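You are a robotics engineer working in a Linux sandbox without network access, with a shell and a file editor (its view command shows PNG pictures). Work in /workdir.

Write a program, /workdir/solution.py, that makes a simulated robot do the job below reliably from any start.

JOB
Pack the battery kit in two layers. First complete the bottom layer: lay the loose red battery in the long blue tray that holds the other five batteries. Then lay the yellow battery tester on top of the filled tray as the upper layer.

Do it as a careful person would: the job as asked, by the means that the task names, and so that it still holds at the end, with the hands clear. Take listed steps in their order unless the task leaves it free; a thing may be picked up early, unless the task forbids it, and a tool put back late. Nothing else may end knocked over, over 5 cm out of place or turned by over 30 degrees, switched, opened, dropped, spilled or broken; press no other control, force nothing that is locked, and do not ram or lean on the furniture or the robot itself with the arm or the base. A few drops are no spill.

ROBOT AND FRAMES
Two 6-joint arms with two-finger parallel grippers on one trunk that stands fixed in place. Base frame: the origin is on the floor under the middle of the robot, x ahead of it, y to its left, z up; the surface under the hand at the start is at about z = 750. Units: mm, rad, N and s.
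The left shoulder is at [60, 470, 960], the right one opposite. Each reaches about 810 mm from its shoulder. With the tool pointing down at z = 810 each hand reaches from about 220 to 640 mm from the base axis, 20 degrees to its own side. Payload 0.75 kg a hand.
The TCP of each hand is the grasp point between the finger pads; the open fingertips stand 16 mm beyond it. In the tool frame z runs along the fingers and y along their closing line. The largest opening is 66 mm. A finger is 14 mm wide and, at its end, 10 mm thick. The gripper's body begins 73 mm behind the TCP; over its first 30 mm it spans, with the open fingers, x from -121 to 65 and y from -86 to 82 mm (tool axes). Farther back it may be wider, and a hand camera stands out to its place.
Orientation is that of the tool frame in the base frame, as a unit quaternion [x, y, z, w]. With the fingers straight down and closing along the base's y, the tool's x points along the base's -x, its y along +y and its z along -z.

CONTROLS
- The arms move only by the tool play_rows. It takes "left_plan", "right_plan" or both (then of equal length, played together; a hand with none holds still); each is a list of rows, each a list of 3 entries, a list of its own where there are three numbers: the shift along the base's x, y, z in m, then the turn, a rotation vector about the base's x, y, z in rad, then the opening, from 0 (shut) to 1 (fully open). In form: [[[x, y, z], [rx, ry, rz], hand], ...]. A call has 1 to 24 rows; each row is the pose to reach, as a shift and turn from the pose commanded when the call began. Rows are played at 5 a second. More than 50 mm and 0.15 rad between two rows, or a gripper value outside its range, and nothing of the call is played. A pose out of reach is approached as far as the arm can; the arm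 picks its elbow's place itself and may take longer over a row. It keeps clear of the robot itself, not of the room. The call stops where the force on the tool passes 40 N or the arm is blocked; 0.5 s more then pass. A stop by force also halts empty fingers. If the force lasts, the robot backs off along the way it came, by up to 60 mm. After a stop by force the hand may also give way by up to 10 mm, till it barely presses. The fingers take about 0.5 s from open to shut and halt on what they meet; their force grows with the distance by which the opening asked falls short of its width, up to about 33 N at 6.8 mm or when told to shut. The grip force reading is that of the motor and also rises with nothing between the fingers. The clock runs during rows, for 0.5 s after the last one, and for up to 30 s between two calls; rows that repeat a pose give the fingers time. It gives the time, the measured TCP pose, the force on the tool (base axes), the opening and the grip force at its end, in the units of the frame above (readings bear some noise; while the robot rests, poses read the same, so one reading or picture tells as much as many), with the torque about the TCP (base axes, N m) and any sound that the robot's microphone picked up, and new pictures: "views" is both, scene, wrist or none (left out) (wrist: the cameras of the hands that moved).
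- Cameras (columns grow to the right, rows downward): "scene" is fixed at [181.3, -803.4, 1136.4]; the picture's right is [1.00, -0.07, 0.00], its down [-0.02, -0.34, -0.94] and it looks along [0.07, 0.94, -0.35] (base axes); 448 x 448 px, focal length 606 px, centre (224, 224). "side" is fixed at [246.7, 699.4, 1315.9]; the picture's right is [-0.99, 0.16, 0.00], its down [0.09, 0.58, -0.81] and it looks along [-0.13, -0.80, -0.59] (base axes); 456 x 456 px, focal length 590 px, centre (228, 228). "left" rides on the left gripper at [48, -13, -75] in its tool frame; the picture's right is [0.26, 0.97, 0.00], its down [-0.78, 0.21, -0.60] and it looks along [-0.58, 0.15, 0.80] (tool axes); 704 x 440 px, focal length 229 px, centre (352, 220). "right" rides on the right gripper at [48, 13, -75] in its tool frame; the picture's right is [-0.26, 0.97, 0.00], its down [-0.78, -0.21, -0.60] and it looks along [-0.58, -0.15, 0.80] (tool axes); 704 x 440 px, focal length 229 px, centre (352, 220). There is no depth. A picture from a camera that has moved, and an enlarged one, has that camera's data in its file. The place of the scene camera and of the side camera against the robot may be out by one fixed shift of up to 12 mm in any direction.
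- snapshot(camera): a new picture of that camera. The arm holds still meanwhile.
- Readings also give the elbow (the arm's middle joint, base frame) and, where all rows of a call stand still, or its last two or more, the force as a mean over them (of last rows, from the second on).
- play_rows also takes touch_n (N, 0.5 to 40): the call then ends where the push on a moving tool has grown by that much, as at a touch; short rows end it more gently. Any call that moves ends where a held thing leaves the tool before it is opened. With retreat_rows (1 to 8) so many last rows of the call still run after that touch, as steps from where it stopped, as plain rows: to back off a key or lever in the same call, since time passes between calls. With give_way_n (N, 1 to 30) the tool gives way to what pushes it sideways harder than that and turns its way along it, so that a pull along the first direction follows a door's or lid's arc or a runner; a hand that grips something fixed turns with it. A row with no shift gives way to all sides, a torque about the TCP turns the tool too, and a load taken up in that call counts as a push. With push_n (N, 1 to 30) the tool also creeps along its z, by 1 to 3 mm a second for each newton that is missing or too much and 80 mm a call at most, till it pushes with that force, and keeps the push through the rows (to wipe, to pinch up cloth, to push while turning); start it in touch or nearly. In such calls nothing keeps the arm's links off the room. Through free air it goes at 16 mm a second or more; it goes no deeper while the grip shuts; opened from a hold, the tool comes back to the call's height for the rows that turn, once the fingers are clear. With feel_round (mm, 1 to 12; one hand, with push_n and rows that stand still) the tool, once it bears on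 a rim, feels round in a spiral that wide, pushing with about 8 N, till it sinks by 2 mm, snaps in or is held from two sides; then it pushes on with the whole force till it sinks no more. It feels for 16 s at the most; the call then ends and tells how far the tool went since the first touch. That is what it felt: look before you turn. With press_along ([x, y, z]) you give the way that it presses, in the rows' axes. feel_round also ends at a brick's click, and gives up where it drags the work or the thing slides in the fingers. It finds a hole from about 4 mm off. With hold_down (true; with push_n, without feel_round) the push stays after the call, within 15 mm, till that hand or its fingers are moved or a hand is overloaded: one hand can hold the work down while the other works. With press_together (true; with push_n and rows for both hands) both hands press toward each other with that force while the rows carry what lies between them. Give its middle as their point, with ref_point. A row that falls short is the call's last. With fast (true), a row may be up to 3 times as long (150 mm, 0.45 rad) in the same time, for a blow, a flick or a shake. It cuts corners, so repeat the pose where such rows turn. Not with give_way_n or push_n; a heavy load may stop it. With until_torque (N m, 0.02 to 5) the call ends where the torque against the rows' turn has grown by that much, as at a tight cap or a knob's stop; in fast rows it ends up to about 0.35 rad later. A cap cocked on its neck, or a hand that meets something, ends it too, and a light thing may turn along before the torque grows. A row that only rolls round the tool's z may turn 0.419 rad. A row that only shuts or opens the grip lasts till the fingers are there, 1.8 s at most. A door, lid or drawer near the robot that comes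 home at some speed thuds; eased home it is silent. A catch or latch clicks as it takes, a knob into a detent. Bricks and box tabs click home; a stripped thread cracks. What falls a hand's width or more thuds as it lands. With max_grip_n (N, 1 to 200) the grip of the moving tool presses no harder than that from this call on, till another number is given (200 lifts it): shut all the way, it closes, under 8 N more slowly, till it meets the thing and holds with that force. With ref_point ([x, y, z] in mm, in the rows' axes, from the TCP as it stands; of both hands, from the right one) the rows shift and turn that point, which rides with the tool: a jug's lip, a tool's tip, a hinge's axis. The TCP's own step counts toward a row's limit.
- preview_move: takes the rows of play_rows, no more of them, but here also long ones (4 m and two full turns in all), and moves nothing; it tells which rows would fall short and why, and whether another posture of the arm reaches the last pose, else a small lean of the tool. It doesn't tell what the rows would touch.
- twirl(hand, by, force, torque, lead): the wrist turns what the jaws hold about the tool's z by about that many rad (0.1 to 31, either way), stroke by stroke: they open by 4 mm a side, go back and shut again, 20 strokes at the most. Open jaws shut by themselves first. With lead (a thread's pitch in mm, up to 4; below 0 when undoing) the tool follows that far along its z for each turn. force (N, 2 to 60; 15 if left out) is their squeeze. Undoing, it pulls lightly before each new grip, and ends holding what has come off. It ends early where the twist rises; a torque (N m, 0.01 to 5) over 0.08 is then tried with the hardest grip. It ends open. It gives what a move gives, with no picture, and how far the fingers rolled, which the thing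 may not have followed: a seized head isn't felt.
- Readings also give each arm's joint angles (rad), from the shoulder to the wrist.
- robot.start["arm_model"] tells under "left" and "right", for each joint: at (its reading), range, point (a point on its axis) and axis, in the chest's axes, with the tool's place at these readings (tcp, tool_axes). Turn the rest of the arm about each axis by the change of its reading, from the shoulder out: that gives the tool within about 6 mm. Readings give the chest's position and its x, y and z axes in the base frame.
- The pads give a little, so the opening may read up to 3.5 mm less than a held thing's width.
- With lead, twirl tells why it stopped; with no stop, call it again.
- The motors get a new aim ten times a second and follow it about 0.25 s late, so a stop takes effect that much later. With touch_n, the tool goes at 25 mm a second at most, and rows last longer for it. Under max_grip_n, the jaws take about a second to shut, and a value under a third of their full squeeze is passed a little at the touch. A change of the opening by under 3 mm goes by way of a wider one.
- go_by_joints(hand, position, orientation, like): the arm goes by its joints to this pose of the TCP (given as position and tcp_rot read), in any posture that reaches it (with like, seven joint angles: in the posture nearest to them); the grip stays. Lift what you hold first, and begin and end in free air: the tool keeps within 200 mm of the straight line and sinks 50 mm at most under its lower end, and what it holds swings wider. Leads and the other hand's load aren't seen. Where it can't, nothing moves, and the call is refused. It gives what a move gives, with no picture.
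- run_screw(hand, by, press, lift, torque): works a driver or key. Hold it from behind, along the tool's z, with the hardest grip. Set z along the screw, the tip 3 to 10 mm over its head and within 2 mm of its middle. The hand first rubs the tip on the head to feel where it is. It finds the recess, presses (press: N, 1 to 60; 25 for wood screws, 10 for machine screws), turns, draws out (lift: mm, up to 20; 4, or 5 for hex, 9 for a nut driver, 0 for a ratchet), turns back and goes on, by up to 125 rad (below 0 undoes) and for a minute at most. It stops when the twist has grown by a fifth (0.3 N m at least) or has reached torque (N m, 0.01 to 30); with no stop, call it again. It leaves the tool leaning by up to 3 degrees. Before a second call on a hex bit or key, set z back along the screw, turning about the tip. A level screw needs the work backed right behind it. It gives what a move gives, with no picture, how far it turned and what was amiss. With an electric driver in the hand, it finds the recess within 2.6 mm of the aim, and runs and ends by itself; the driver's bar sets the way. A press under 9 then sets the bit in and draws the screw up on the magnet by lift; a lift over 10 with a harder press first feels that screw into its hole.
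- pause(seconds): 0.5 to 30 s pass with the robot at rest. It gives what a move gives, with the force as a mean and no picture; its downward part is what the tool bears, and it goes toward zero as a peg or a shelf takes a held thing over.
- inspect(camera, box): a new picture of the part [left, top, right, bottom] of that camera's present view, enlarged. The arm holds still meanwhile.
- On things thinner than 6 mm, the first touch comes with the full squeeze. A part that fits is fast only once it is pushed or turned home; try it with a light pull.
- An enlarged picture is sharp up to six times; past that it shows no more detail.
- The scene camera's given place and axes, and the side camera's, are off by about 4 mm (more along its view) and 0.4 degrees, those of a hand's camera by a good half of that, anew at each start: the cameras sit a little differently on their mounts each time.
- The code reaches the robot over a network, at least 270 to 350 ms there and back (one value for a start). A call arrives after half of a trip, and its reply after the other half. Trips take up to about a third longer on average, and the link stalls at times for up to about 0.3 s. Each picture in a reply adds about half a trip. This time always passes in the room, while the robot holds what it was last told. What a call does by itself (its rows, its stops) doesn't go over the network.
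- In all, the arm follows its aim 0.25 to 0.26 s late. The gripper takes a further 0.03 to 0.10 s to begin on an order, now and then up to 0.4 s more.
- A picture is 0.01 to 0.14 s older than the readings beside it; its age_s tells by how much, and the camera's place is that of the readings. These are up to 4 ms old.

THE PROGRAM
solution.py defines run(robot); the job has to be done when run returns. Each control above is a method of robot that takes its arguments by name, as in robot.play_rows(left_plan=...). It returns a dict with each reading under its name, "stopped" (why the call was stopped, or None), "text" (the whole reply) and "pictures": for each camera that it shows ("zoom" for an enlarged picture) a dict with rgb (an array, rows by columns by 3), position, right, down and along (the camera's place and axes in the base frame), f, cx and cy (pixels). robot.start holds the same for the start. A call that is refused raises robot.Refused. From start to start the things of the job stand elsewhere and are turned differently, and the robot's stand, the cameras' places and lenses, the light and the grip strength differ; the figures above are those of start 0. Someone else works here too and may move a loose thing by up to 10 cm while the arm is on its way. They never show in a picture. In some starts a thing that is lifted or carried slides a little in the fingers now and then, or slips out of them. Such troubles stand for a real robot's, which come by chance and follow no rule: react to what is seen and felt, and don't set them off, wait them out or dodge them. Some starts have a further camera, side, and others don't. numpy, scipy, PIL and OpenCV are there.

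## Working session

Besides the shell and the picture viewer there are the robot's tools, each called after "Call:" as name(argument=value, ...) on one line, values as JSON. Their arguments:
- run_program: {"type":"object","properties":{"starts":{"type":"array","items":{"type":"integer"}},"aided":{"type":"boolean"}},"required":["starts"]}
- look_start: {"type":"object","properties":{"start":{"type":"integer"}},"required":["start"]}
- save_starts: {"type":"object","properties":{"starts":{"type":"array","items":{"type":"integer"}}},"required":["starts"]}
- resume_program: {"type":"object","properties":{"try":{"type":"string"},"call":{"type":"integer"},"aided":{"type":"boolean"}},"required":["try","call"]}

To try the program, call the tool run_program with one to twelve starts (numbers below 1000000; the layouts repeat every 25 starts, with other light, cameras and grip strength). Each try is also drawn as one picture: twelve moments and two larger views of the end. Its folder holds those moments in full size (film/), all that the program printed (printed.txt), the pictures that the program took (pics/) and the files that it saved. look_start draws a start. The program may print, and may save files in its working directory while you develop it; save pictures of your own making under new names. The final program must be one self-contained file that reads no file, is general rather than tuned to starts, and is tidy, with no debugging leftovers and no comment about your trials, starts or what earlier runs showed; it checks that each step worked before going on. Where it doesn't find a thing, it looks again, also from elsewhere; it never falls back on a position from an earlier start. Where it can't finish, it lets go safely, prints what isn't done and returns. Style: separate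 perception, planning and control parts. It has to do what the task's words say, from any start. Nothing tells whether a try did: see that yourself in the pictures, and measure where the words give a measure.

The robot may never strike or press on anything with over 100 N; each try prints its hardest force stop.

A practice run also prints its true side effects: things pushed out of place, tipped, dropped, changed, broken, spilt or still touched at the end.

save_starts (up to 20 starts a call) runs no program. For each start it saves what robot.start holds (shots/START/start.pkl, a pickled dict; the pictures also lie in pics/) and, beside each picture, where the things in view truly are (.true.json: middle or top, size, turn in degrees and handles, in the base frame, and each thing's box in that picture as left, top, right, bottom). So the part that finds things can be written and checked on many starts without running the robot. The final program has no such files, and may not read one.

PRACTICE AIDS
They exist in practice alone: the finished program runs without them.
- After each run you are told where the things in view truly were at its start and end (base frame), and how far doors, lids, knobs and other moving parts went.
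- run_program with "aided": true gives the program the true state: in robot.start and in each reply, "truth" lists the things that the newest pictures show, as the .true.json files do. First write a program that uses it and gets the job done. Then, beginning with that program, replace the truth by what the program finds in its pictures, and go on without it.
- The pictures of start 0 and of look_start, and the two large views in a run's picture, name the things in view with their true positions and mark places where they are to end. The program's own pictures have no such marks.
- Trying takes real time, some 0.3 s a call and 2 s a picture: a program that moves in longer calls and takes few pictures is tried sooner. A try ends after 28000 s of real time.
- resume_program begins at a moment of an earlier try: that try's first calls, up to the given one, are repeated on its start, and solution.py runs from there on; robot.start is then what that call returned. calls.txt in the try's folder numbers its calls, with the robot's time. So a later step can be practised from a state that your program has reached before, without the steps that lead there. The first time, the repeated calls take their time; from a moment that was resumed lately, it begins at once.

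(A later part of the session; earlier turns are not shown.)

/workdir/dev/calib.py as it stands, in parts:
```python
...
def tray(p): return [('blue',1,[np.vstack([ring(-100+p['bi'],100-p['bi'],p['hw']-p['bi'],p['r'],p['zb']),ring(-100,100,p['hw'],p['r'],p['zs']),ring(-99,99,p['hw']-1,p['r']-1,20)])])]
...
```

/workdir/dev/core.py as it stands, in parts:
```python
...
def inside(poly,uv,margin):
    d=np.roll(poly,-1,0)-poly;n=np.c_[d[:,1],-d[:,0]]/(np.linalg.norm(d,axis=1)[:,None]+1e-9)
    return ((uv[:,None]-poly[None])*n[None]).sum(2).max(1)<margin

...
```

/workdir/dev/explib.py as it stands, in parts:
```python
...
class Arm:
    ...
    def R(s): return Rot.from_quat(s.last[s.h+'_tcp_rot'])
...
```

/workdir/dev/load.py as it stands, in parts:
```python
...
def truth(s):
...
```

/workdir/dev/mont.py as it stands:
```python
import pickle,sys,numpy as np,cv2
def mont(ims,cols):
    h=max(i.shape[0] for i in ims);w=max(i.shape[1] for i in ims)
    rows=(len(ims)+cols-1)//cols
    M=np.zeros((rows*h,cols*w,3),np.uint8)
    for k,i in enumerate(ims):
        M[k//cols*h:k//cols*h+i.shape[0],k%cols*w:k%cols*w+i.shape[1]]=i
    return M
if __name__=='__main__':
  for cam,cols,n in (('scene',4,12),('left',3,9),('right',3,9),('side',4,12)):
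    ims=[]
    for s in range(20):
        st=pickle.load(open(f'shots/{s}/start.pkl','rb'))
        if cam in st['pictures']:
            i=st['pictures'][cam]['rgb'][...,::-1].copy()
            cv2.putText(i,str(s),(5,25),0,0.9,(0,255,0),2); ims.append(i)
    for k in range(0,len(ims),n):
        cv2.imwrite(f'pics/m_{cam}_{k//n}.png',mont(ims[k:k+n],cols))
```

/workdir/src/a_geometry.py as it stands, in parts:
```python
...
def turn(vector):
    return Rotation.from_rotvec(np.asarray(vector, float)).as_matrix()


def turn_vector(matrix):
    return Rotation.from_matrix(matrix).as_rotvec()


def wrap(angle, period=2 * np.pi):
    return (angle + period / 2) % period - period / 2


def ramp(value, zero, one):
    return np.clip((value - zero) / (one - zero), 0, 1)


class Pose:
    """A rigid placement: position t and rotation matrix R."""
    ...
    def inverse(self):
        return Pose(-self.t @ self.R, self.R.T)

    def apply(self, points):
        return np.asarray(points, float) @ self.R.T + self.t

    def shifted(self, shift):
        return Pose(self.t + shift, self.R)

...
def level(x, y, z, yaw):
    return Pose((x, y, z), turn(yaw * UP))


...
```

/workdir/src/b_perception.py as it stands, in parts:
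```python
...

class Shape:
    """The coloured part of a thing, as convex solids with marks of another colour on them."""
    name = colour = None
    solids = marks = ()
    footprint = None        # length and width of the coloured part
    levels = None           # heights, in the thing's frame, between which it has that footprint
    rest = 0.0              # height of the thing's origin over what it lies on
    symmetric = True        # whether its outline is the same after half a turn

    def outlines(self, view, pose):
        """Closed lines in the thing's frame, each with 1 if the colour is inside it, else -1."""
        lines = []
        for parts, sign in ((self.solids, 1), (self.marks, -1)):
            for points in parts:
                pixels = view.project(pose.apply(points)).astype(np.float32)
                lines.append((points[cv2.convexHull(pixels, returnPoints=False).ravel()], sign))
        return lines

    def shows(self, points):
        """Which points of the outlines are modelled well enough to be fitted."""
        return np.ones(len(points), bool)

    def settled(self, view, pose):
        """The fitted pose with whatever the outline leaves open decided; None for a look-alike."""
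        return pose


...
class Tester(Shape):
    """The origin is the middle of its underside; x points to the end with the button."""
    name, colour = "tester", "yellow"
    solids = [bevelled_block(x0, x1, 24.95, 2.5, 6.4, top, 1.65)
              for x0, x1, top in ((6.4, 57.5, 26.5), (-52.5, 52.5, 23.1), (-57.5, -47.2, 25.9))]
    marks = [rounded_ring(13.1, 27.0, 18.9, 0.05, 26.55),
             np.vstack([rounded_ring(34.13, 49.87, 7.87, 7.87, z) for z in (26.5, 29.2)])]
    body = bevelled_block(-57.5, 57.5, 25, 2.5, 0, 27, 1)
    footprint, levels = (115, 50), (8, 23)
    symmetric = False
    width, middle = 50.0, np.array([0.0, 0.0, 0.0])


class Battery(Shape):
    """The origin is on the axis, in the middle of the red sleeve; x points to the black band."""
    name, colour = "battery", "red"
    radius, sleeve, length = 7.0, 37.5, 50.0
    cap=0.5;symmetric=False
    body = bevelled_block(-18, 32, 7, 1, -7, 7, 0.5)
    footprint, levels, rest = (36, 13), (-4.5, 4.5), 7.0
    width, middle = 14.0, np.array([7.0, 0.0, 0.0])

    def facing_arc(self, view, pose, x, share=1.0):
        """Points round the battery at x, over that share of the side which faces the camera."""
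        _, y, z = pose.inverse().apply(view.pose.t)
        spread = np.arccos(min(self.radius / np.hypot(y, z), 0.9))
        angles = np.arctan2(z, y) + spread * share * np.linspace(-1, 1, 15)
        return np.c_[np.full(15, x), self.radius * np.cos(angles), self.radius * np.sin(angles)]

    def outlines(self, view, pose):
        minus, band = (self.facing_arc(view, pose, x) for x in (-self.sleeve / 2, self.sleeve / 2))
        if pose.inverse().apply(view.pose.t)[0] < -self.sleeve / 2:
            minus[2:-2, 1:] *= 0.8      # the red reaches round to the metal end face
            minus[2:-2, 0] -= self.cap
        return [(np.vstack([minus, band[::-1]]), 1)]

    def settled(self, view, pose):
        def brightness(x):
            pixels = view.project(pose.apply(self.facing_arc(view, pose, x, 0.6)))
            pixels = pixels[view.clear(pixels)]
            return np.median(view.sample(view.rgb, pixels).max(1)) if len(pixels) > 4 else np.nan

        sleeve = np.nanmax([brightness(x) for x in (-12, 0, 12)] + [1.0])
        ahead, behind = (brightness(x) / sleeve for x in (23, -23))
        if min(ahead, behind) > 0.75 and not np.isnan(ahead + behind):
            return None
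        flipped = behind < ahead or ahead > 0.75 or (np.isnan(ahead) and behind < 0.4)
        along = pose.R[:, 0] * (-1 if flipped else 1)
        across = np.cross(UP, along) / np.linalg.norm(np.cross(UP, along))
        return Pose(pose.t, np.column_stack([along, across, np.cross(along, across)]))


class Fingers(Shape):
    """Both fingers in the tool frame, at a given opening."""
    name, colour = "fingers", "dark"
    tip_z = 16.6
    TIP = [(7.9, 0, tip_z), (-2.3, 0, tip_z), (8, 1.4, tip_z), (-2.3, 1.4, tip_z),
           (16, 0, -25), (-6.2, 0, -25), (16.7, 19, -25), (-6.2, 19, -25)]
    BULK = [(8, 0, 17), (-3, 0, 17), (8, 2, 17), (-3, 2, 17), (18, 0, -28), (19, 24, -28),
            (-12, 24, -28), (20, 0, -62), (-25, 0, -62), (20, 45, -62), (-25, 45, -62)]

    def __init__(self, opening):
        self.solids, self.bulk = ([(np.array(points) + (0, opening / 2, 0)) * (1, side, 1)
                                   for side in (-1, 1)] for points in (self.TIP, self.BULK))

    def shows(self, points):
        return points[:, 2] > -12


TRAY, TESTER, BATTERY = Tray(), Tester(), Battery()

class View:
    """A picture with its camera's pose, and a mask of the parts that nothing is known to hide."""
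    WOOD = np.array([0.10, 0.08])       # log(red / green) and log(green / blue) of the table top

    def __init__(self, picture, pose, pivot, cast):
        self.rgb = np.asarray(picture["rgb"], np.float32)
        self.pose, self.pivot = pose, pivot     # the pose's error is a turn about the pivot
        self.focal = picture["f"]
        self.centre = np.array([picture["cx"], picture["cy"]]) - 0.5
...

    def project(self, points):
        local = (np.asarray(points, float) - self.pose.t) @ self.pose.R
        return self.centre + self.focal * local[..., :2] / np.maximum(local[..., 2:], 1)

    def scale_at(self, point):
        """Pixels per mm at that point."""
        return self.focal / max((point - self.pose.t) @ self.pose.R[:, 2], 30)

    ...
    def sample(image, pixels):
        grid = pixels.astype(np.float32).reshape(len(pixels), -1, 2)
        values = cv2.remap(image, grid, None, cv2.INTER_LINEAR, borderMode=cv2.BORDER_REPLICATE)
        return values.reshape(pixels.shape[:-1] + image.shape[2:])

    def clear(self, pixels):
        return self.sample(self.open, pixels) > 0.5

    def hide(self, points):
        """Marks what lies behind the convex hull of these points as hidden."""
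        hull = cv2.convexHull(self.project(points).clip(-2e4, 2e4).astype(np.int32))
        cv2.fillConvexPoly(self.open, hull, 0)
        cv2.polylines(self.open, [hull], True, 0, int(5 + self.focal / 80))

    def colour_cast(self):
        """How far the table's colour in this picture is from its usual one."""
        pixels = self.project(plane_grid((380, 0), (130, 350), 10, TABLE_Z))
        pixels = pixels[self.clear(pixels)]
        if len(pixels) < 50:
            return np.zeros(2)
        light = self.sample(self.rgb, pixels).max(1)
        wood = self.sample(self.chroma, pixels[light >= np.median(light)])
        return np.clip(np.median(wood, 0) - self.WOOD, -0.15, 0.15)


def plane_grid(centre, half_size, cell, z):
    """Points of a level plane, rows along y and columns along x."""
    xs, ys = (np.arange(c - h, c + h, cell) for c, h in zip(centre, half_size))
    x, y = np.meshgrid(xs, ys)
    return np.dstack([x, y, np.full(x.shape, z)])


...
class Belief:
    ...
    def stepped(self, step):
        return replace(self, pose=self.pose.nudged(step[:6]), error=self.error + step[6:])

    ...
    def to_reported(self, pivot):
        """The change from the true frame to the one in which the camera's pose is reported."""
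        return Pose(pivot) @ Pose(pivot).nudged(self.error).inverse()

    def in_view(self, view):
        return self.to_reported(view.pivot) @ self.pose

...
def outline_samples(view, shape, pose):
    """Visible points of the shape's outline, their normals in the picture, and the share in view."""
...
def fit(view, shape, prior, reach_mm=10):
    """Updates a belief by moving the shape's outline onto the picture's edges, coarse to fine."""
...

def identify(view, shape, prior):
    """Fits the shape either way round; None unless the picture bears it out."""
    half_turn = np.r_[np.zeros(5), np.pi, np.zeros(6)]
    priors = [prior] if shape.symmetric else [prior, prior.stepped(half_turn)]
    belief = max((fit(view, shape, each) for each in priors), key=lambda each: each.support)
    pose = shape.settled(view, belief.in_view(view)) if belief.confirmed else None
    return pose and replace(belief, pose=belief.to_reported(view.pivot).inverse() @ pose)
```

View /workdir/pics/a.png

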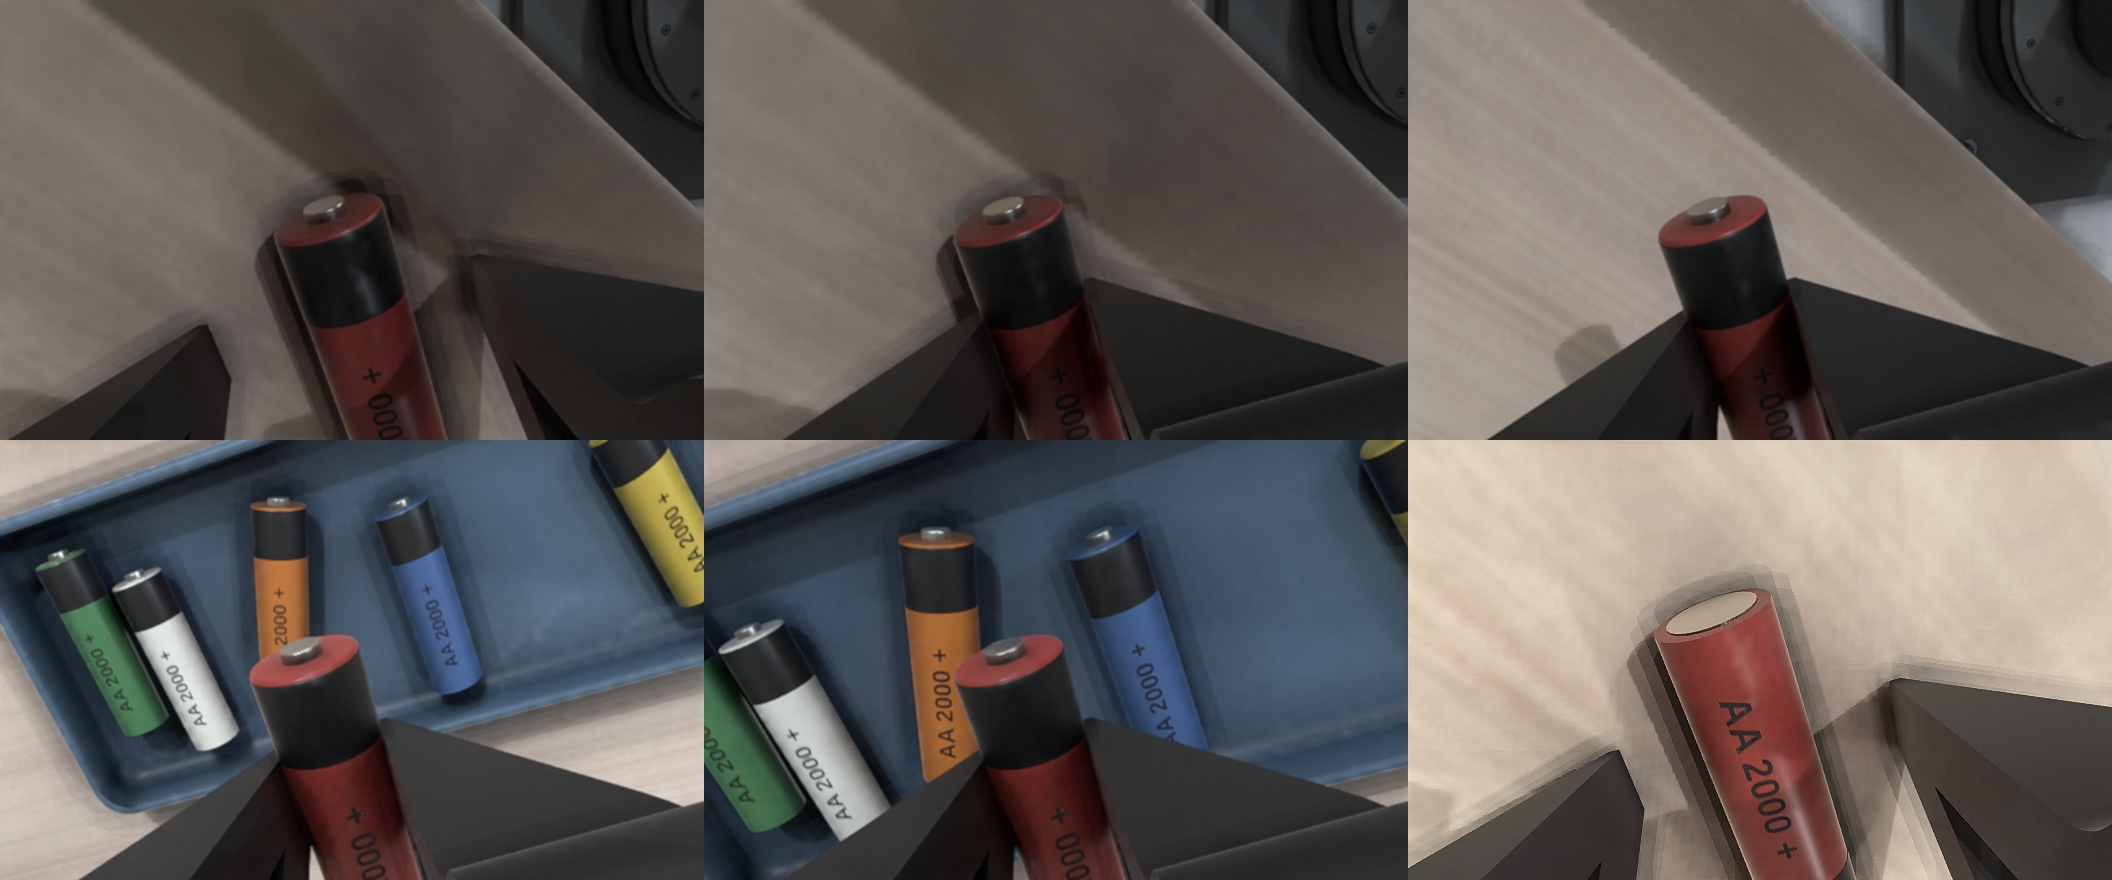

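```bash
cd /workdir/src && python3 - <<'EOF'
p='b_perception.py';s=open(p).read()
a=s.index('class Battery(Shape):');b=s.index('class Fingers(Shape):')
s=s[:a]+'''class Battery(Shape):
    """The origin is on the axis, in the middle of the red sleeve; x points to the black band."""
    name, colour = "battery", "red"
    radius, half_sleeve, plus_face = 6.85, 18.4, 30.3
    body = np.vstack([disc(x, 7.0) for x in (-18.8, 31.2)])
    footprint, levels, rest = (36, 13), (-4.5, 4.5), 7.0
    symmetric = False
    width, middle = 14.0, np.array([6.2, 0.0, 0.0])

    def facing_arc(self, eye, x, share=1.0):
        """Points round the battery at x, over that share of the side which faces the eye."""
        half_angle = np.arccos(min(self.radius / np.hypot(eye[1], eye[2]), 0.9))
        angles = np.arctan2(eye[2], eye[1]) + half_angle * share * np.linspace(-1, 1, 15)
        return np.c_[np.full(15, x), self.radius * np.cos(angles), self.radius * np.sin(angles)]

    def outlines(self, view, pose):
        eye = pose.inverse().apply(view.pose.t)
        minus, band = (self.facing_arc(eye, x) for x in (-self.half_sleeve, self.half_sleeve))
        if eye[0] < -self.half_sleeve:      # the red is seen to reach round to the metal end face
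            minus[2:-2] = minus[2:-2] * (1, 0.8, 0.8) - (0.5, 0, 0)
        lines = [(np.vstack([minus, band[::-1]]), 1)]
        if eye[0] - self.plus_face > 0.15 * np.linalg.norm(eye):
            lines.append((disc(self.plus_face, self.radius - 0.2), 1))
        return lines

    def resembles(self, view, pose):
        """Whether the band is black."""
        eye = pose.inverse().apply(view.pose.t)
        sleeve, band = (view.brightness(pose.apply(np.vstack([self.facing_arc(eye, x, 0.6) for x in xs])))
                        for xs in ((-14, -4, 4, 14), (21, 24, 27)))
        return not band > 0.65 * sleeve

    def upright(self, pose):
        across = np.cross(UP, pose.R[:, 0])
        across /= np.linalg.norm(across)
        return Pose(pose.t, np.column_stack([pose.R[:, 0], across, np.cross(pose.R[:, 0], across)]))


'''+s[b:]
s=s.replace('''    def settled(self, view, pose):
        """The fitted pose with whatever the outline leaves open decided; None for a look-alike."""
        return pose
''','''    def resembles(self, view, pose):
        """Whether what has this outline in the picture also looks like the thing otherwise."""
        return True

    def upright(self, pose):
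        """The same placement, with any roll that makes no difference to the thing taken out."""
        return pose
''')
s=s.replace('''class Shape:''','''def disc(x, radius):
    angles = np.arange(24) * np.pi / 12
    return np.c_[np.full(24, x), radius * np.cos(angles), radius * np.sin(angles)]


class Shape:''',1)
s=s.replace("width, middle = 50.0, np.array([0.0, 0.0, 0.0])","width, middle = 50.0, np.array([0.0, 0.0, 14.0])")
a=s.index('class View:');b=s.index('    def project(self, points):')
s=s[:a]+'''class Frame:
    """What a camera takes in from a pose, and a mask of the parts that nothing is known to hide."""

    def __init__(self, picture, pose, pivot):
        self.pose, self.pivot = pose, pivot     # the pose's error is a turn about the pivot
        self.focal = picture["f"]
        self.centre = np.array([picture["cx"], picture["cy"]]) - 0.5
        self.size = np.array(np.shape(picture["rgb"])[1::-1])
        self.open = np.pad(np.ones(self.size[::-1] - 6, np.float32), 3)

'''+s[b:]
a=s.index('    def colour_cast(self):')
s=s[:a]+'''    def box_round(self, points, margin):
        """The part of the picture that holds these points, with a margin in mm."""
        pixels = self.project(points)
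        border = max(margin * self.scale_at(points.mean(0)), 10)
        low = np.clip(pixels.min(0) - border, 0, self.size - 40)
        high = np.clip(pixels.max(0) + border, low + 40, self.size)
        return [int(value) for value in (*low, *high)]


class View(Frame):
    """A picture, with how much each of its pixels has of the colours that are looked for."""
    WOOD = np.array([0.10, 0.08])       # log(red / green) and log(green / blue) of the table top

    def __init__(self, picture, pose, pivot, cast):
        super().__init__(picture, pose, pivot)
        self.rgb = np.asarray(picture["rgb"], np.float32)
        logs = np.log(cv2.GaussianBlur(self.rgb, (0, 0), 0.6) + 8)
        self.chroma = (-np.diff(logs, axis=2) - cast).astype(np.float32)
        red_green, green_blue = self.chroma.transpose(2, 0, 1)
        self.colours = {
            "red": ramp(red_green, 0.33, 0.6) * ramp(green_blue, 0.45, 0.28),
            "yellow": ramp(green_blue, 0.3, 0.7) * ramp(red_green, 0.55, 0.4),
            "blue": ramp(red_green + green_blue, 0.08, -0.17),
            "dark": logs.max(2) / -1.2}

    def brightness(self, points):
        """The median brightness at those of the points that are in view; NaN if too few are."""
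        pixels = self.project(points)
        pixels = pixels[self.clear(pixels)]
        return np.median(self.sample(self.rgb, pixels).max(1)) if len(pixels) > 8 else np.nan

'''+s[a:]
a=s.index('def identify(')
s=s[:a]+'''def identify(view, shape, prior):
    """Fits the shape either way round; None unless the picture bears it out."""
    half_turn = np.r_[np.pi * prior.pose.R[:, 2]]
    priors = [prior] if shape.symmetric else [prior, prior.stepped(np.r_[0, 0, 0, half_turn, np.zeros(6)])]
    beliefs = [fit(view, shape, each) for each in priors]
    beliefs = [each for each in beliefs if each.confirmed and shape.resembles(view, each.in_view(view))]
    return max(beliefs, key=lambda each: each.support, default=None)


def widest_gap(view, tray):
    """The pose, in the tray's frame, of the middle of the freest place for a battery across it."""
    grid = plane_grid((0, 0), TRAY.inside, 1, TRAY.floor + BATTERY.rest)
    pixels = view.project(tray.in_view(view).apply(grid))
    chroma, seen = view.sample(view.chroma, pixels), view.clear(pixels)
    unlike_floor = np.linalg.norm(chroma - np.median(chroma[seen], 0), axis=2) > 0.17
    taken = (unlike_floor | ~seen) & (abs(grid[..., 1]) < 26)
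    taken = cv2.morphologyEx(taken.astype(np.uint8), cv2.MORPH_OPEN, np.ones((5, 5), np.uint8))
    taken[:, [0, -1]] = 1
    room = cv2.distanceTransform(1 - taken, cv2.DIST_L2, 5)
    axis = np.outer(np.linspace(-22, 22, 12), (1, 0, 0))

    def worth(pose):
        clearance = view.sample(room, pose.apply(axis)[:, :2] + TRAY.inside)
        return clearance.min() + 0.5 * clearance[4:8].min() - 0.02 * abs(pose.t[0]) - 3 * abs(pose.yaw - np.pi / 2)

    return max((level(x, 0, grid[0, 0, 2], yaw * DEG) for x in range(-80, 81, 2) for yaw in range(60, 121, 5)),
               key=worth)

'''
open(p,'w').write(s)
EOF
cat > c_planning.py <<'EOF'

# ======================================================================================== planning

DOWN = np.diag([-1.0, 1.0, -1.0])       # the tool pointing down, with its camera on the robot's side
FULL_OPENING = 66.0
CARRY = 55.0                            # how high over the table a thing is carried
HOVER = 25.0                            # how far over its goal the hand is lined up


@dataclass(frozen=True)
class Handling:
    """How a thing is taken and laid down."""
    opening: float          # of the fingers on the way down to it
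    release: float          # of the fingers when they let it go
    tip_height: float       # of the fingertips over what it lies on
    pitches: tuple          # leans of the tool along the thing to choose from, in degrees
    rolls: tuple            # leans across it
    max_tilt: float         # by which it may be off level as it is laid down


HANDLING = {BATTERY: Handling(32, 23, 0.8, (0, -8, 8, 16, 24), (0, -5, 5, -10, 10, -15, 15), 16 * DEG),
            TESTER: Handling(66, 62, 5.5, range(-10, 41, 5), (0, -4, 4), 11 * DEG)}


def tool_axes(heading, lean=np.zeros(3)):
    return turn(heading * UP) @ turn(lean) @ DOWN


def heading_and_lean(tool):
    """The inverse of tool_axes."""
    _, _, z, w = Rotation.from_matrix(tool.R @ DOWN).as_quat()
    heading = wrap(2 * np.arctan2(z, w))
    return heading, turn_vector(turn(-heading * UP) @ tool.R @ DOWN)


def mirrored(points):
    return np.vstack([points, np.array(points) * (1, -1, 1)])


def fingertips(opening):
    return mirrored([(x, opening / 2 + 2, Fingers.tip_z) for x in (-7, 7)])


def hand_points(opening):
    """Points that bound the fingers and the gripper's body, in the tool frame."""
    y = opening / 2
    fingers = [(side * x, reach, z) for side in (-1, 1) for x, reach, z in
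               ((8, y + 11, 16), (15, y + 26, -15), (15, y + 26, -35), (29, y + 26, -55), (29, 59, -68))]
    return mirrored(fingers + [(x, side, z) for x in (65, 0, -121) for side in (0, 86) for z in (-73, -103)])


def raised_to(tool, points, floor_z, direction=UP):
    """The tool shifted along that direction till the lowest of its points is at floor_z."""
    return tool.shifted(direction * (floor_z - tool.apply(points)[:, 2].min()) / direction[2])


class Arm:
    """What poses one arm can take, and how it gets from one to the next."""
    UPPER, FORE, HAND, REACH = 305.9, 300.0, 200.0, 585.0
    PLATFORM_X, PLATFORM_Z = 178.0, 845.0       # the robot's own platform, with a margin

    def __init__(self, side):
        self.sign = 1 if side == "left" else -1
        self.shoulder = np.array([60.0, 470.0 * self.sign, 960.0])

    def wrist(self, tool):
        """The wrist's middle, from the shoulder."""
        return tool.t - self.HAND * tool.R[:, 2] - self.shoulder

    def azimuth(self, tool):
        x, y, _ = self.wrist(tool)
        return np.arctan2(y, x)

    def twist(self, tool):
        return wrap(heading_and_lean(tool)[0] - self.azimuth(tool))

    def wrist_angles(self, tool):
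        """The forearm's roll, the wrist's bend and the hand's roll."""
        wrist = self.wrist(tool)
        span = np.linalg.norm(wrist)
        elbow = np.arccos(min((span ** 2 + self.FORE ** 2 - self.UPPER ** 2) / (2 * span * self.FORE), 1))
        forearm = turn(self.azimuth(tool) * UP) @ turn((0, np.arccos(wrist[2] / span) + elbow, 0))
        return Rotation.from_matrix(forearm.T @ tool.R).as_euler("ZYZ")

    def eased(self, tool, reach=REACH):
        """The pose leant toward the shoulder as far as is needed to reach it, and that lean."""
        inward = self.shoulder - tool.t
        span = np.linalg.norm(inward)
        allowed = np.arccos(np.clip((span ** 2 + self.HAND ** 2 - reach ** 2) / (2 * span * self.HAND), -1, 1))
        lean = max(np.arccos(np.clip(-tool.R[:, 2] @ inward / span, -1, 1)) - allowed, 0)
        axis = np.cross(inward, tool.R[:, 2])
        return Pose(tool.t, turn(lean * axis / np.linalg.norm(axis)) @ tool.R), lean

    def can_take(self, tool, opening, slack=0.0):
        """Whether the joints allow the pose, and the hand is clear of the platform and the table."""
        roll, bend, spin = self.wrist_angles(tool) / DEG
        points = tool.apply(hand_points(opening))
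        body = points[hand_points(opening)[:, 2] < -60]
        return (abs(roll) < 100 + slack and 20 - slack < bend < 115 + slack
                and max(abs(spin), abs(self.twist(tool)) / DEG) < 158 + slack
                and body[:, 2].min() > TABLE_Z + 28 - slack
                and not np.any((points[:, 0] < self.PLATFORM_X - slack) & (points[:, 2] < self.PLATFORM_Z - slack)))

    def path(self, start, goal, stride):
        """Poses along a straight line, gentle at both ends, that keep the hand's roll in its range."""
        (heading, lean), (_, last_lean) = heading_and_lean(start), heading_and_lean(goal)
        swing = self.twist(goal) - self.twist(start) + wrap(self.azimuth(goal) - self.azimuth(start))
        rows = max(np.linalg.norm(goal.t - start.t) / stride, (abs(swing) + np.linalg.norm(last_lean - lean)) / 0.11)
        speeds = np.minimum(np.arange(1, np.ceil(rows) + 3), 2)
        shares = np.cumsum(np.minimum(speeds, speeds[::-1]))
        poses = [Pose(start.t + share * (goal.t - start.t),
                      tool_axes(heading + share * swing, lean + share * (last_lean - lean)))
                 for share in shares / shares[-1]]
        return [self.eased(pose, self.REACH + 12)[0] for pose in poses]

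    def lookouts(self):
        """Poses from which the camera sees a part of the table; the hand rests at the first."""
        places = ((290, 380, 0), (420, 300, 0), (340, 150, 0), (330, 330, -90), (330, 200, 90), (240, 250, 0))
        return [self.eased(Pose((x, y * self.sign, 1000), tool_axes(heading * DEG * self.sign)))[0]
                for x, y, heading in places]

    def over(self, pose, height):
        """A pose over a long thing, from which it lies across the picture."""
        tools = [Pose(pose.t + height * UP, tool_axes(pose.yaw + side * np.pi / 2)) for side in (-1, 1)]
        return self.eased(min(tools, key=lambda tool: abs(self.twist(tool))))[0]


@dataclass(frozen=True)
class Grip:
    """A way to hold a thing across its middle."""
    shape: Shape
    flip: float
    pitch: float
    roll: float

    def tool_for(self, thing):
        """The tool's pose for taking the thing where it lies."""
        handling, thing = HANDLING[self.shape], self.shape.upright(thing)
        axes = tool_axes(self.flip, (0, -self.pitch, 0)) @ turn((self.roll, 0, 0))
        floor_z = handling.tip_height - self.shape.rest
        return thing @ raised_to(Pose(self.shape.middle, axes), fingertips(handling.opening), floor_z, -axes[:, 2])


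def squared(shape, held):
    """A thing's pose in the tool frame once the shut fingers have centred and aligned it."""
    along = held.R[:, 0] * (1, 0, 1) / np.linalg.norm(held.R[::2, 0])
    across = np.array([0.0, -np.sign(along[0]), 0.0])
    axes = np.column_stack([along, across, np.cross(along, across)])
    return Pose(held.apply(shape.middle) * (1, 0, 1) - axes @ shape.middle, axes)


def berths(shape, gap):
    """Poses in the tray's frame at which the thing may end, each with what speaks against it."""
    if shape is BATTERY:
        return [(gap @ level(0, 0, 0, flip) @ Pose(-shape.middle), 0.0) for flip in (0, np.pi)]
    layer = TRAY.floor + BATTERY.width
    lengthwise = [(level(x, y, layer, flip), (x / 10) ** 2 + (y / 4) ** 2)
                  for x in (0, -10, 10, -20, 20) for y in (0, -4, 4) for flip in (0, np.pi)]
    return lengthwise + [(level(0, 0, TRAY.rim, side * np.pi / 2), 15.0) for side in (-1, 1)]


def tool_for_laying(arm, shape, held, place, to_reported):
    """The tool's pose, as it will be reported, that lays the held thing at a place; and its tilt."""
    tool = place @ held.inverse()
    pivot = tool.t
    tool, tilt = arm.eased(to_reported(pivot) @ tool)
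    lowest = np.vstack([held.apply(shape.body), fingertips(HANDLING[shape].release) + 0.5 * UP])
    floor_z = place.apply(shape.middle)[2] - shape.middle[2] - shape.rest
    return to_reported(pivot) @ raised_to(to_reported(pivot).inverse() @ tool, lowest, floor_z), tilt


def best_berth(arm, shape, held, tray, options, to_reported, slack=0.0):
    """The cost and pose of the best berth that the arm can lay the held thing in, or None."""
    handling, best = HANDLING[shape], None
    for berth, cost in sorted(options, key=lambda option: option[1]):
        if best and cost >= best[0]:
            break
        tool, tilt = tool_for_laying(arm, shape, held, tray @ berth, to_reported)
        if tilt < handling.max_tilt + slack * DEG / 2 and arm.can_take(tool, handling.release, slack):
            cost += (3 * tilt / handling.max_tilt) ** 2 + (arm.twist(tool) / 2) ** 2
            best = (cost, berth) if best is None or cost < best[0] else best
    return best


def best_grip(arm, shape, thing, tray, options, to_reported):
    """The cost and grip with which the arm best takes the thing and lays it in a berth, or None."""
    handling, choices = HANDLING[shape], []
    for flip, pitch in itertools.product((0, np.pi), handling.pitches):
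        for roll in handling.rolls:
            grip = Grip(shape, flip, pitch * DEG, roll * DEG)
            tool = grip.tool_for(thing)
            reported = to_reported(tool.t) @ tool
            if arm.eased(reported)[1] == 0 and arm.can_take(reported, handling.opening):
                berth = best_berth(arm, shape, squared(shape, tool.inverse() @ thing), tray, options, to_reported)
                cost = (pitch / 20) ** 2 + (roll / 6) ** 2 + (arm.twist(reported) / 2) ** 2
                cost += 1.0 if shape is BATTERY and flip else 0.0   # its bright end should face the camera
                choices += [(cost + berth[0], grip)] if berth else []
                break
    return min(choices, key=lambda choice: choice[0], default=None)


def tray_viewpoint(arm, goal, start, tray, frame_at, opening):
    """A pose on the way to a goal from which the camera sees an end and a side of the tray past the load."""
    heading = turn(heading_and_lean(goal)[0] * UP)

    def worth(tool):
        points, _, visible = outline_samples(frame_at(tool), TRAY, tray)
        ends, left, right = (min(np.sum(part), 8) for part in
                             (abs(points[:, 0]) > 97, points[:, 1] > 41, points[:, 1] < -41))
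        detour = np.linalg.norm(tool.t - start.t) + np.linalg.norm(goal.t - tool.t)
        return visible + ends / 16 + (left + right) / 32 - detour / 500

    tools = [arm.eased(goal.shifted(heading @ (x, y, 0))) for x in range(-150, 61, 30) for y in range(-105, 106, 35)]
    return max([tool for tool, lean in tools if lean < 12 * DEG and arm.can_take(tool, opening)] + [goal], key=worth)


def is_packed(shape, thing, tray):
    """Whether the battery lies on the tray's floor, or the tester level on top of the tray."""
    pose = tray.inverse() @ thing
    x, y, z = pose.apply(shape.middle * (1, 1, 0))
    if shape is BATTERY:
        return (abs(x) < TRAY.inside[0] and abs(y) < TRAY.inside[1]
                and z < TRAY.floor + shape.rest + 6 and abs(pose.R[2, 0]) < np.sin(12 * DEG))
    return (abs(x) < 32 and abs(y) < 14 and abs(z - TRAY.rim) < 7
            and pose.R[2, 2] > np.cos(6 * DEG) and abs(wrap(pose.yaw, np.pi / 2)) < 15 * DEG)

EOF
cd ../dev && cat > t_plan.py <<'EOF'
from load import *
import time
arms={h:Arm(h) for h in('left','right')};I=lambda p:Pose()
gap=level(42,0,10.7,105*DEG)
for s in range(20):
    T=truth(s);line=f'{s:2d}'
    for sh in(BATTERY,TESTER):
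        t=time.time();opts=berths(sh,gap)
        c=[(best_grip(a,sh,T[sh.name],T['tray'],opts,I),h) for h,a in arms.items()];c=[x for x in c if x[0]]
        if not c: line+=' | NONE';continue
        (cost,g),h=min(c,key=lambda x:x[0][0]);a=arms[h];tool=g.tool_for(T[sh.name]);held=squared(sh,tool.inverse()@T[sh.name])
        _,b=best_berth(a,sh,held,T['tray'],opts,I);pl,tilt=tool_for_laying(a,sh,held,T['tray']@b,I)
        W=np.array([a.wrist_angles(p) for p in a.path(tool.shifted(55*UP),pl.shifted(40*UP),20)])/DEG
        line+=f' | {h[0]} c{cost:.1f} f{g.flip/DEG:.0f} p{g.pitch/DEG:.0f} r{g.roll/DEG:.0f} b({b.t[0]:.0f},{b.t[1]:.0f},{b.yaw/DEG:.0f}) tilt{tilt/DEG:.0f} z{tool.t[2]:.0f},{pl.t[2]:.0f} j5 {abs(W[:,0]).max():.0f} j6 {W[:,1].min():.0f} j7 {W[0,2]:.0f}>{W[-1,2]:.0f} {time.time()-t:.1f}s'
    print(line)
st=pickle.load(open('../shots/0/start.pkl','rb'))
for h,a in arms.items(): print(a.wrist_angles(Pose(st[h+'_position'],Rotation.from_quat(st[h+'_tcp_rot']).as_matrix())),st[h+'_joint angles'])
EOF
python3 t_plan.py
```

```text
 0 | r c1.4 f180 p0 r0 b(40,6,-75) tilt0 z767,771 j5 0 j6 45 j7 -12>-75 0.2s | l c0.7 f0 p0 r0 b(0,0,180) tilt1 z772,790 j5 0 j6 43 j7 39>89 0.1s
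 1 | r c0.7 f0 p0 r0 b(44,-6,105) tilt0 z767,771 j5 0 j6 40 j7 -47>-87 0.1s | l c2.0 f180 p10 r0 b(0,0,0) tilt3 z773,792 j5 12 j6 52 j7 -87>84 0.5s
 2 | r c4.7 f0 p-8 r0 b(40,6,-75) tilt10 z768,774 j5 13 j6 52 j7 -0>106 0.2s | l c0.8 f180 p0 r0 b(0,0,180) tilt0 z772,790 j5 0 j6 53 j7 -69>-80 0.2s
 3 | r c4.1 f180 p0 r-10 b(40,6,-75) tilt0 z770,774 j5 10 j6 47 j7 -39>49 0.2s | l c2.9 f0 p20 r0 b(0,0,0) tilt0 z773,791 j5 21 j6 67 j7 153>49 0.3s
 4 | r c1.3 f180 p0 r0 b(44,-6,105) tilt0 z767,771 j5 0 j6 44 j7 12>66 0.2s | l c0.5 f0 p0 r0 b(0,0,180) tilt0 z772,790 j5 0 j6 49 j7 -63>41 0.2s
 5 | r c1.8 f180 p0 r0 b(44,-6,105) tilt2 z767,771 j5 0 j6 50 j7 49>81 0.1s | l c0.8 f0 p0 r0 b(0,0,180) tilt0 z772,790 j5 0 j6 52 j7 75>71 0.1s
 6 | r c1.3 f0 p0 r0 b(40,6,-75) tilt0 z767,771 j5 0 j6 54 j7 99>88 0.1s | l c4.8 f180 p10 r0 b(0,4,0) tilt6 z773,793 j5 11 j6 57 j7 68>89 1.0s
 7 | r c0.8 f0 p0 r0 b(40,6,-75) tilt0 z767,771 j5 0 j6 45 j7 95>40 0.1s | l c4.0 f180 p35 r0 b(0,0,0) tilt1 z773,792 j5 52 j6 18 j7 -119>60 0.4s
 8 | r c1.2 f180 p0 r0 b(40,6,-75) tilt0 z767,771 j5 0 j6 44 j7 -41>23 0.1s | r c3.8 f180 p35 r-4 b(0,0,0) tilt0 z775,793 j5 48 j6 24 j7 29>-95 0.5s
 9 | r c1.3 f180 p-8 r0 b(44,-6,105) tilt0 z768,772 j5 5 j6 49 j7 -10>34 0.2s | l c2.3 f180 p20 r0 b(0,0,0) tilt3 z773,794 j5 27 j6 49 j7 111>36 0.3s
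10 | r c1.3 f0 p8 r0 b(40,6,-75) tilt0 z768,772 j5 11 j6 45 j7 -123>19 0.2s | l c1.3 f180 p20 r0 b(0,0,0) tilt0 z773,791 j5 34 j6 30 j7 86>10 0.4s
11 | r c0.4 f0 p0 r0 b(44,-6,105) tilt0 z767,771 j5 0 j6 52 j7 60>29 0.1s | l c0.2 f0 p0 r0 b(0,0,0) tilt0 z772,790 j5 0 j6 48 j7 42>21 0.2s
12 | r c0.2 f0 p0 r0 b(44,-6,105) tilt0 z767,771 j5 0 j6 42 j7 -35>32 0.1s | l c1.1 f180 p15 r0 b(0,0,180) tilt0 z773,791 j5 19 j6 50 j7 89>22 0.3s
13 | r c1.3 f0 p0 r0 b(40,6,-75) tilt0 z767,771 j5 0 j6 63 j7 -119>42 0.1s | l c1.7 f0 p20 r0 b(0,0,180) tilt0 z773,791 j5 24 j6 42 j7 -101>42 0.2s
14 | r c1.5 f180 p0 r0 b(44,-6,105) tilt0 z767,771 j5 0 j6 51 j7 -47>60 0.1s | l c0.5 f0 p0 r0 b(0,0,180) tilt0 z772,790 j5 0 j6 42 j7 -63>42 0.1s
15 | r c0.4 f0 p0 r0 b(44,-6,105) tilt0 z767,771 j5 0 j6 46 j7 48>59 0.1s | l c0.3 f180 p0 r0 b(0,0,180) tilt0 z772,790 j5 0 j6 61 j7 45>40 0.1s
16 | r c0.1 f0 p0 r0 b(44,-6,105) tilt0 z767,771 j5 0 j6 52 j7 -29>15 0.1s | l c0.6 f180 p10 r0 b(0,0,180) tilt0 z773,791 j5 12 j6 47 j7 68>19 0.4s
17 | r c0.2 f0 p0 r0 b(40,6,-75) tilt2 z767,772 j5 0 j6 46 j7 -34>11 0.1s | l c0.6 f0 p0 r0 b(0,0,180) tilt0 z772,790 j5 0 j6 48 j7 83>-10 0.4s
18 | r c2.5 f180 p8 r-5 b(44,-6,105) tilt0 z770,773 j5 13 j6 45 j7 -80>-68 0.2s | l c4.6 f0 p15 r0 b(0,0,180) tilt6 z773,794 j5 22 j6 42 j7 -99>-88 0.7s
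19 | r c0.5 f0 p0 r0 b(40,6,-75) tilt0 z767,771 j5 0 j6 50 j7 -34>70 0.1s | l c1.4 f180 p15 r0 b(0,0,0) tilt0 z773,791 j5 21 j6 45 j7 100>64 0.3s
[-0.    1.48 -0.94] [0.941, 0.469, 0.0, 1.208, 0.002, 1.48, 0.939]
[0.   1.55 0.7 ] [0.703, 0.11, 0.0, 1.492, 0.002, 1.55, 0.702]
```

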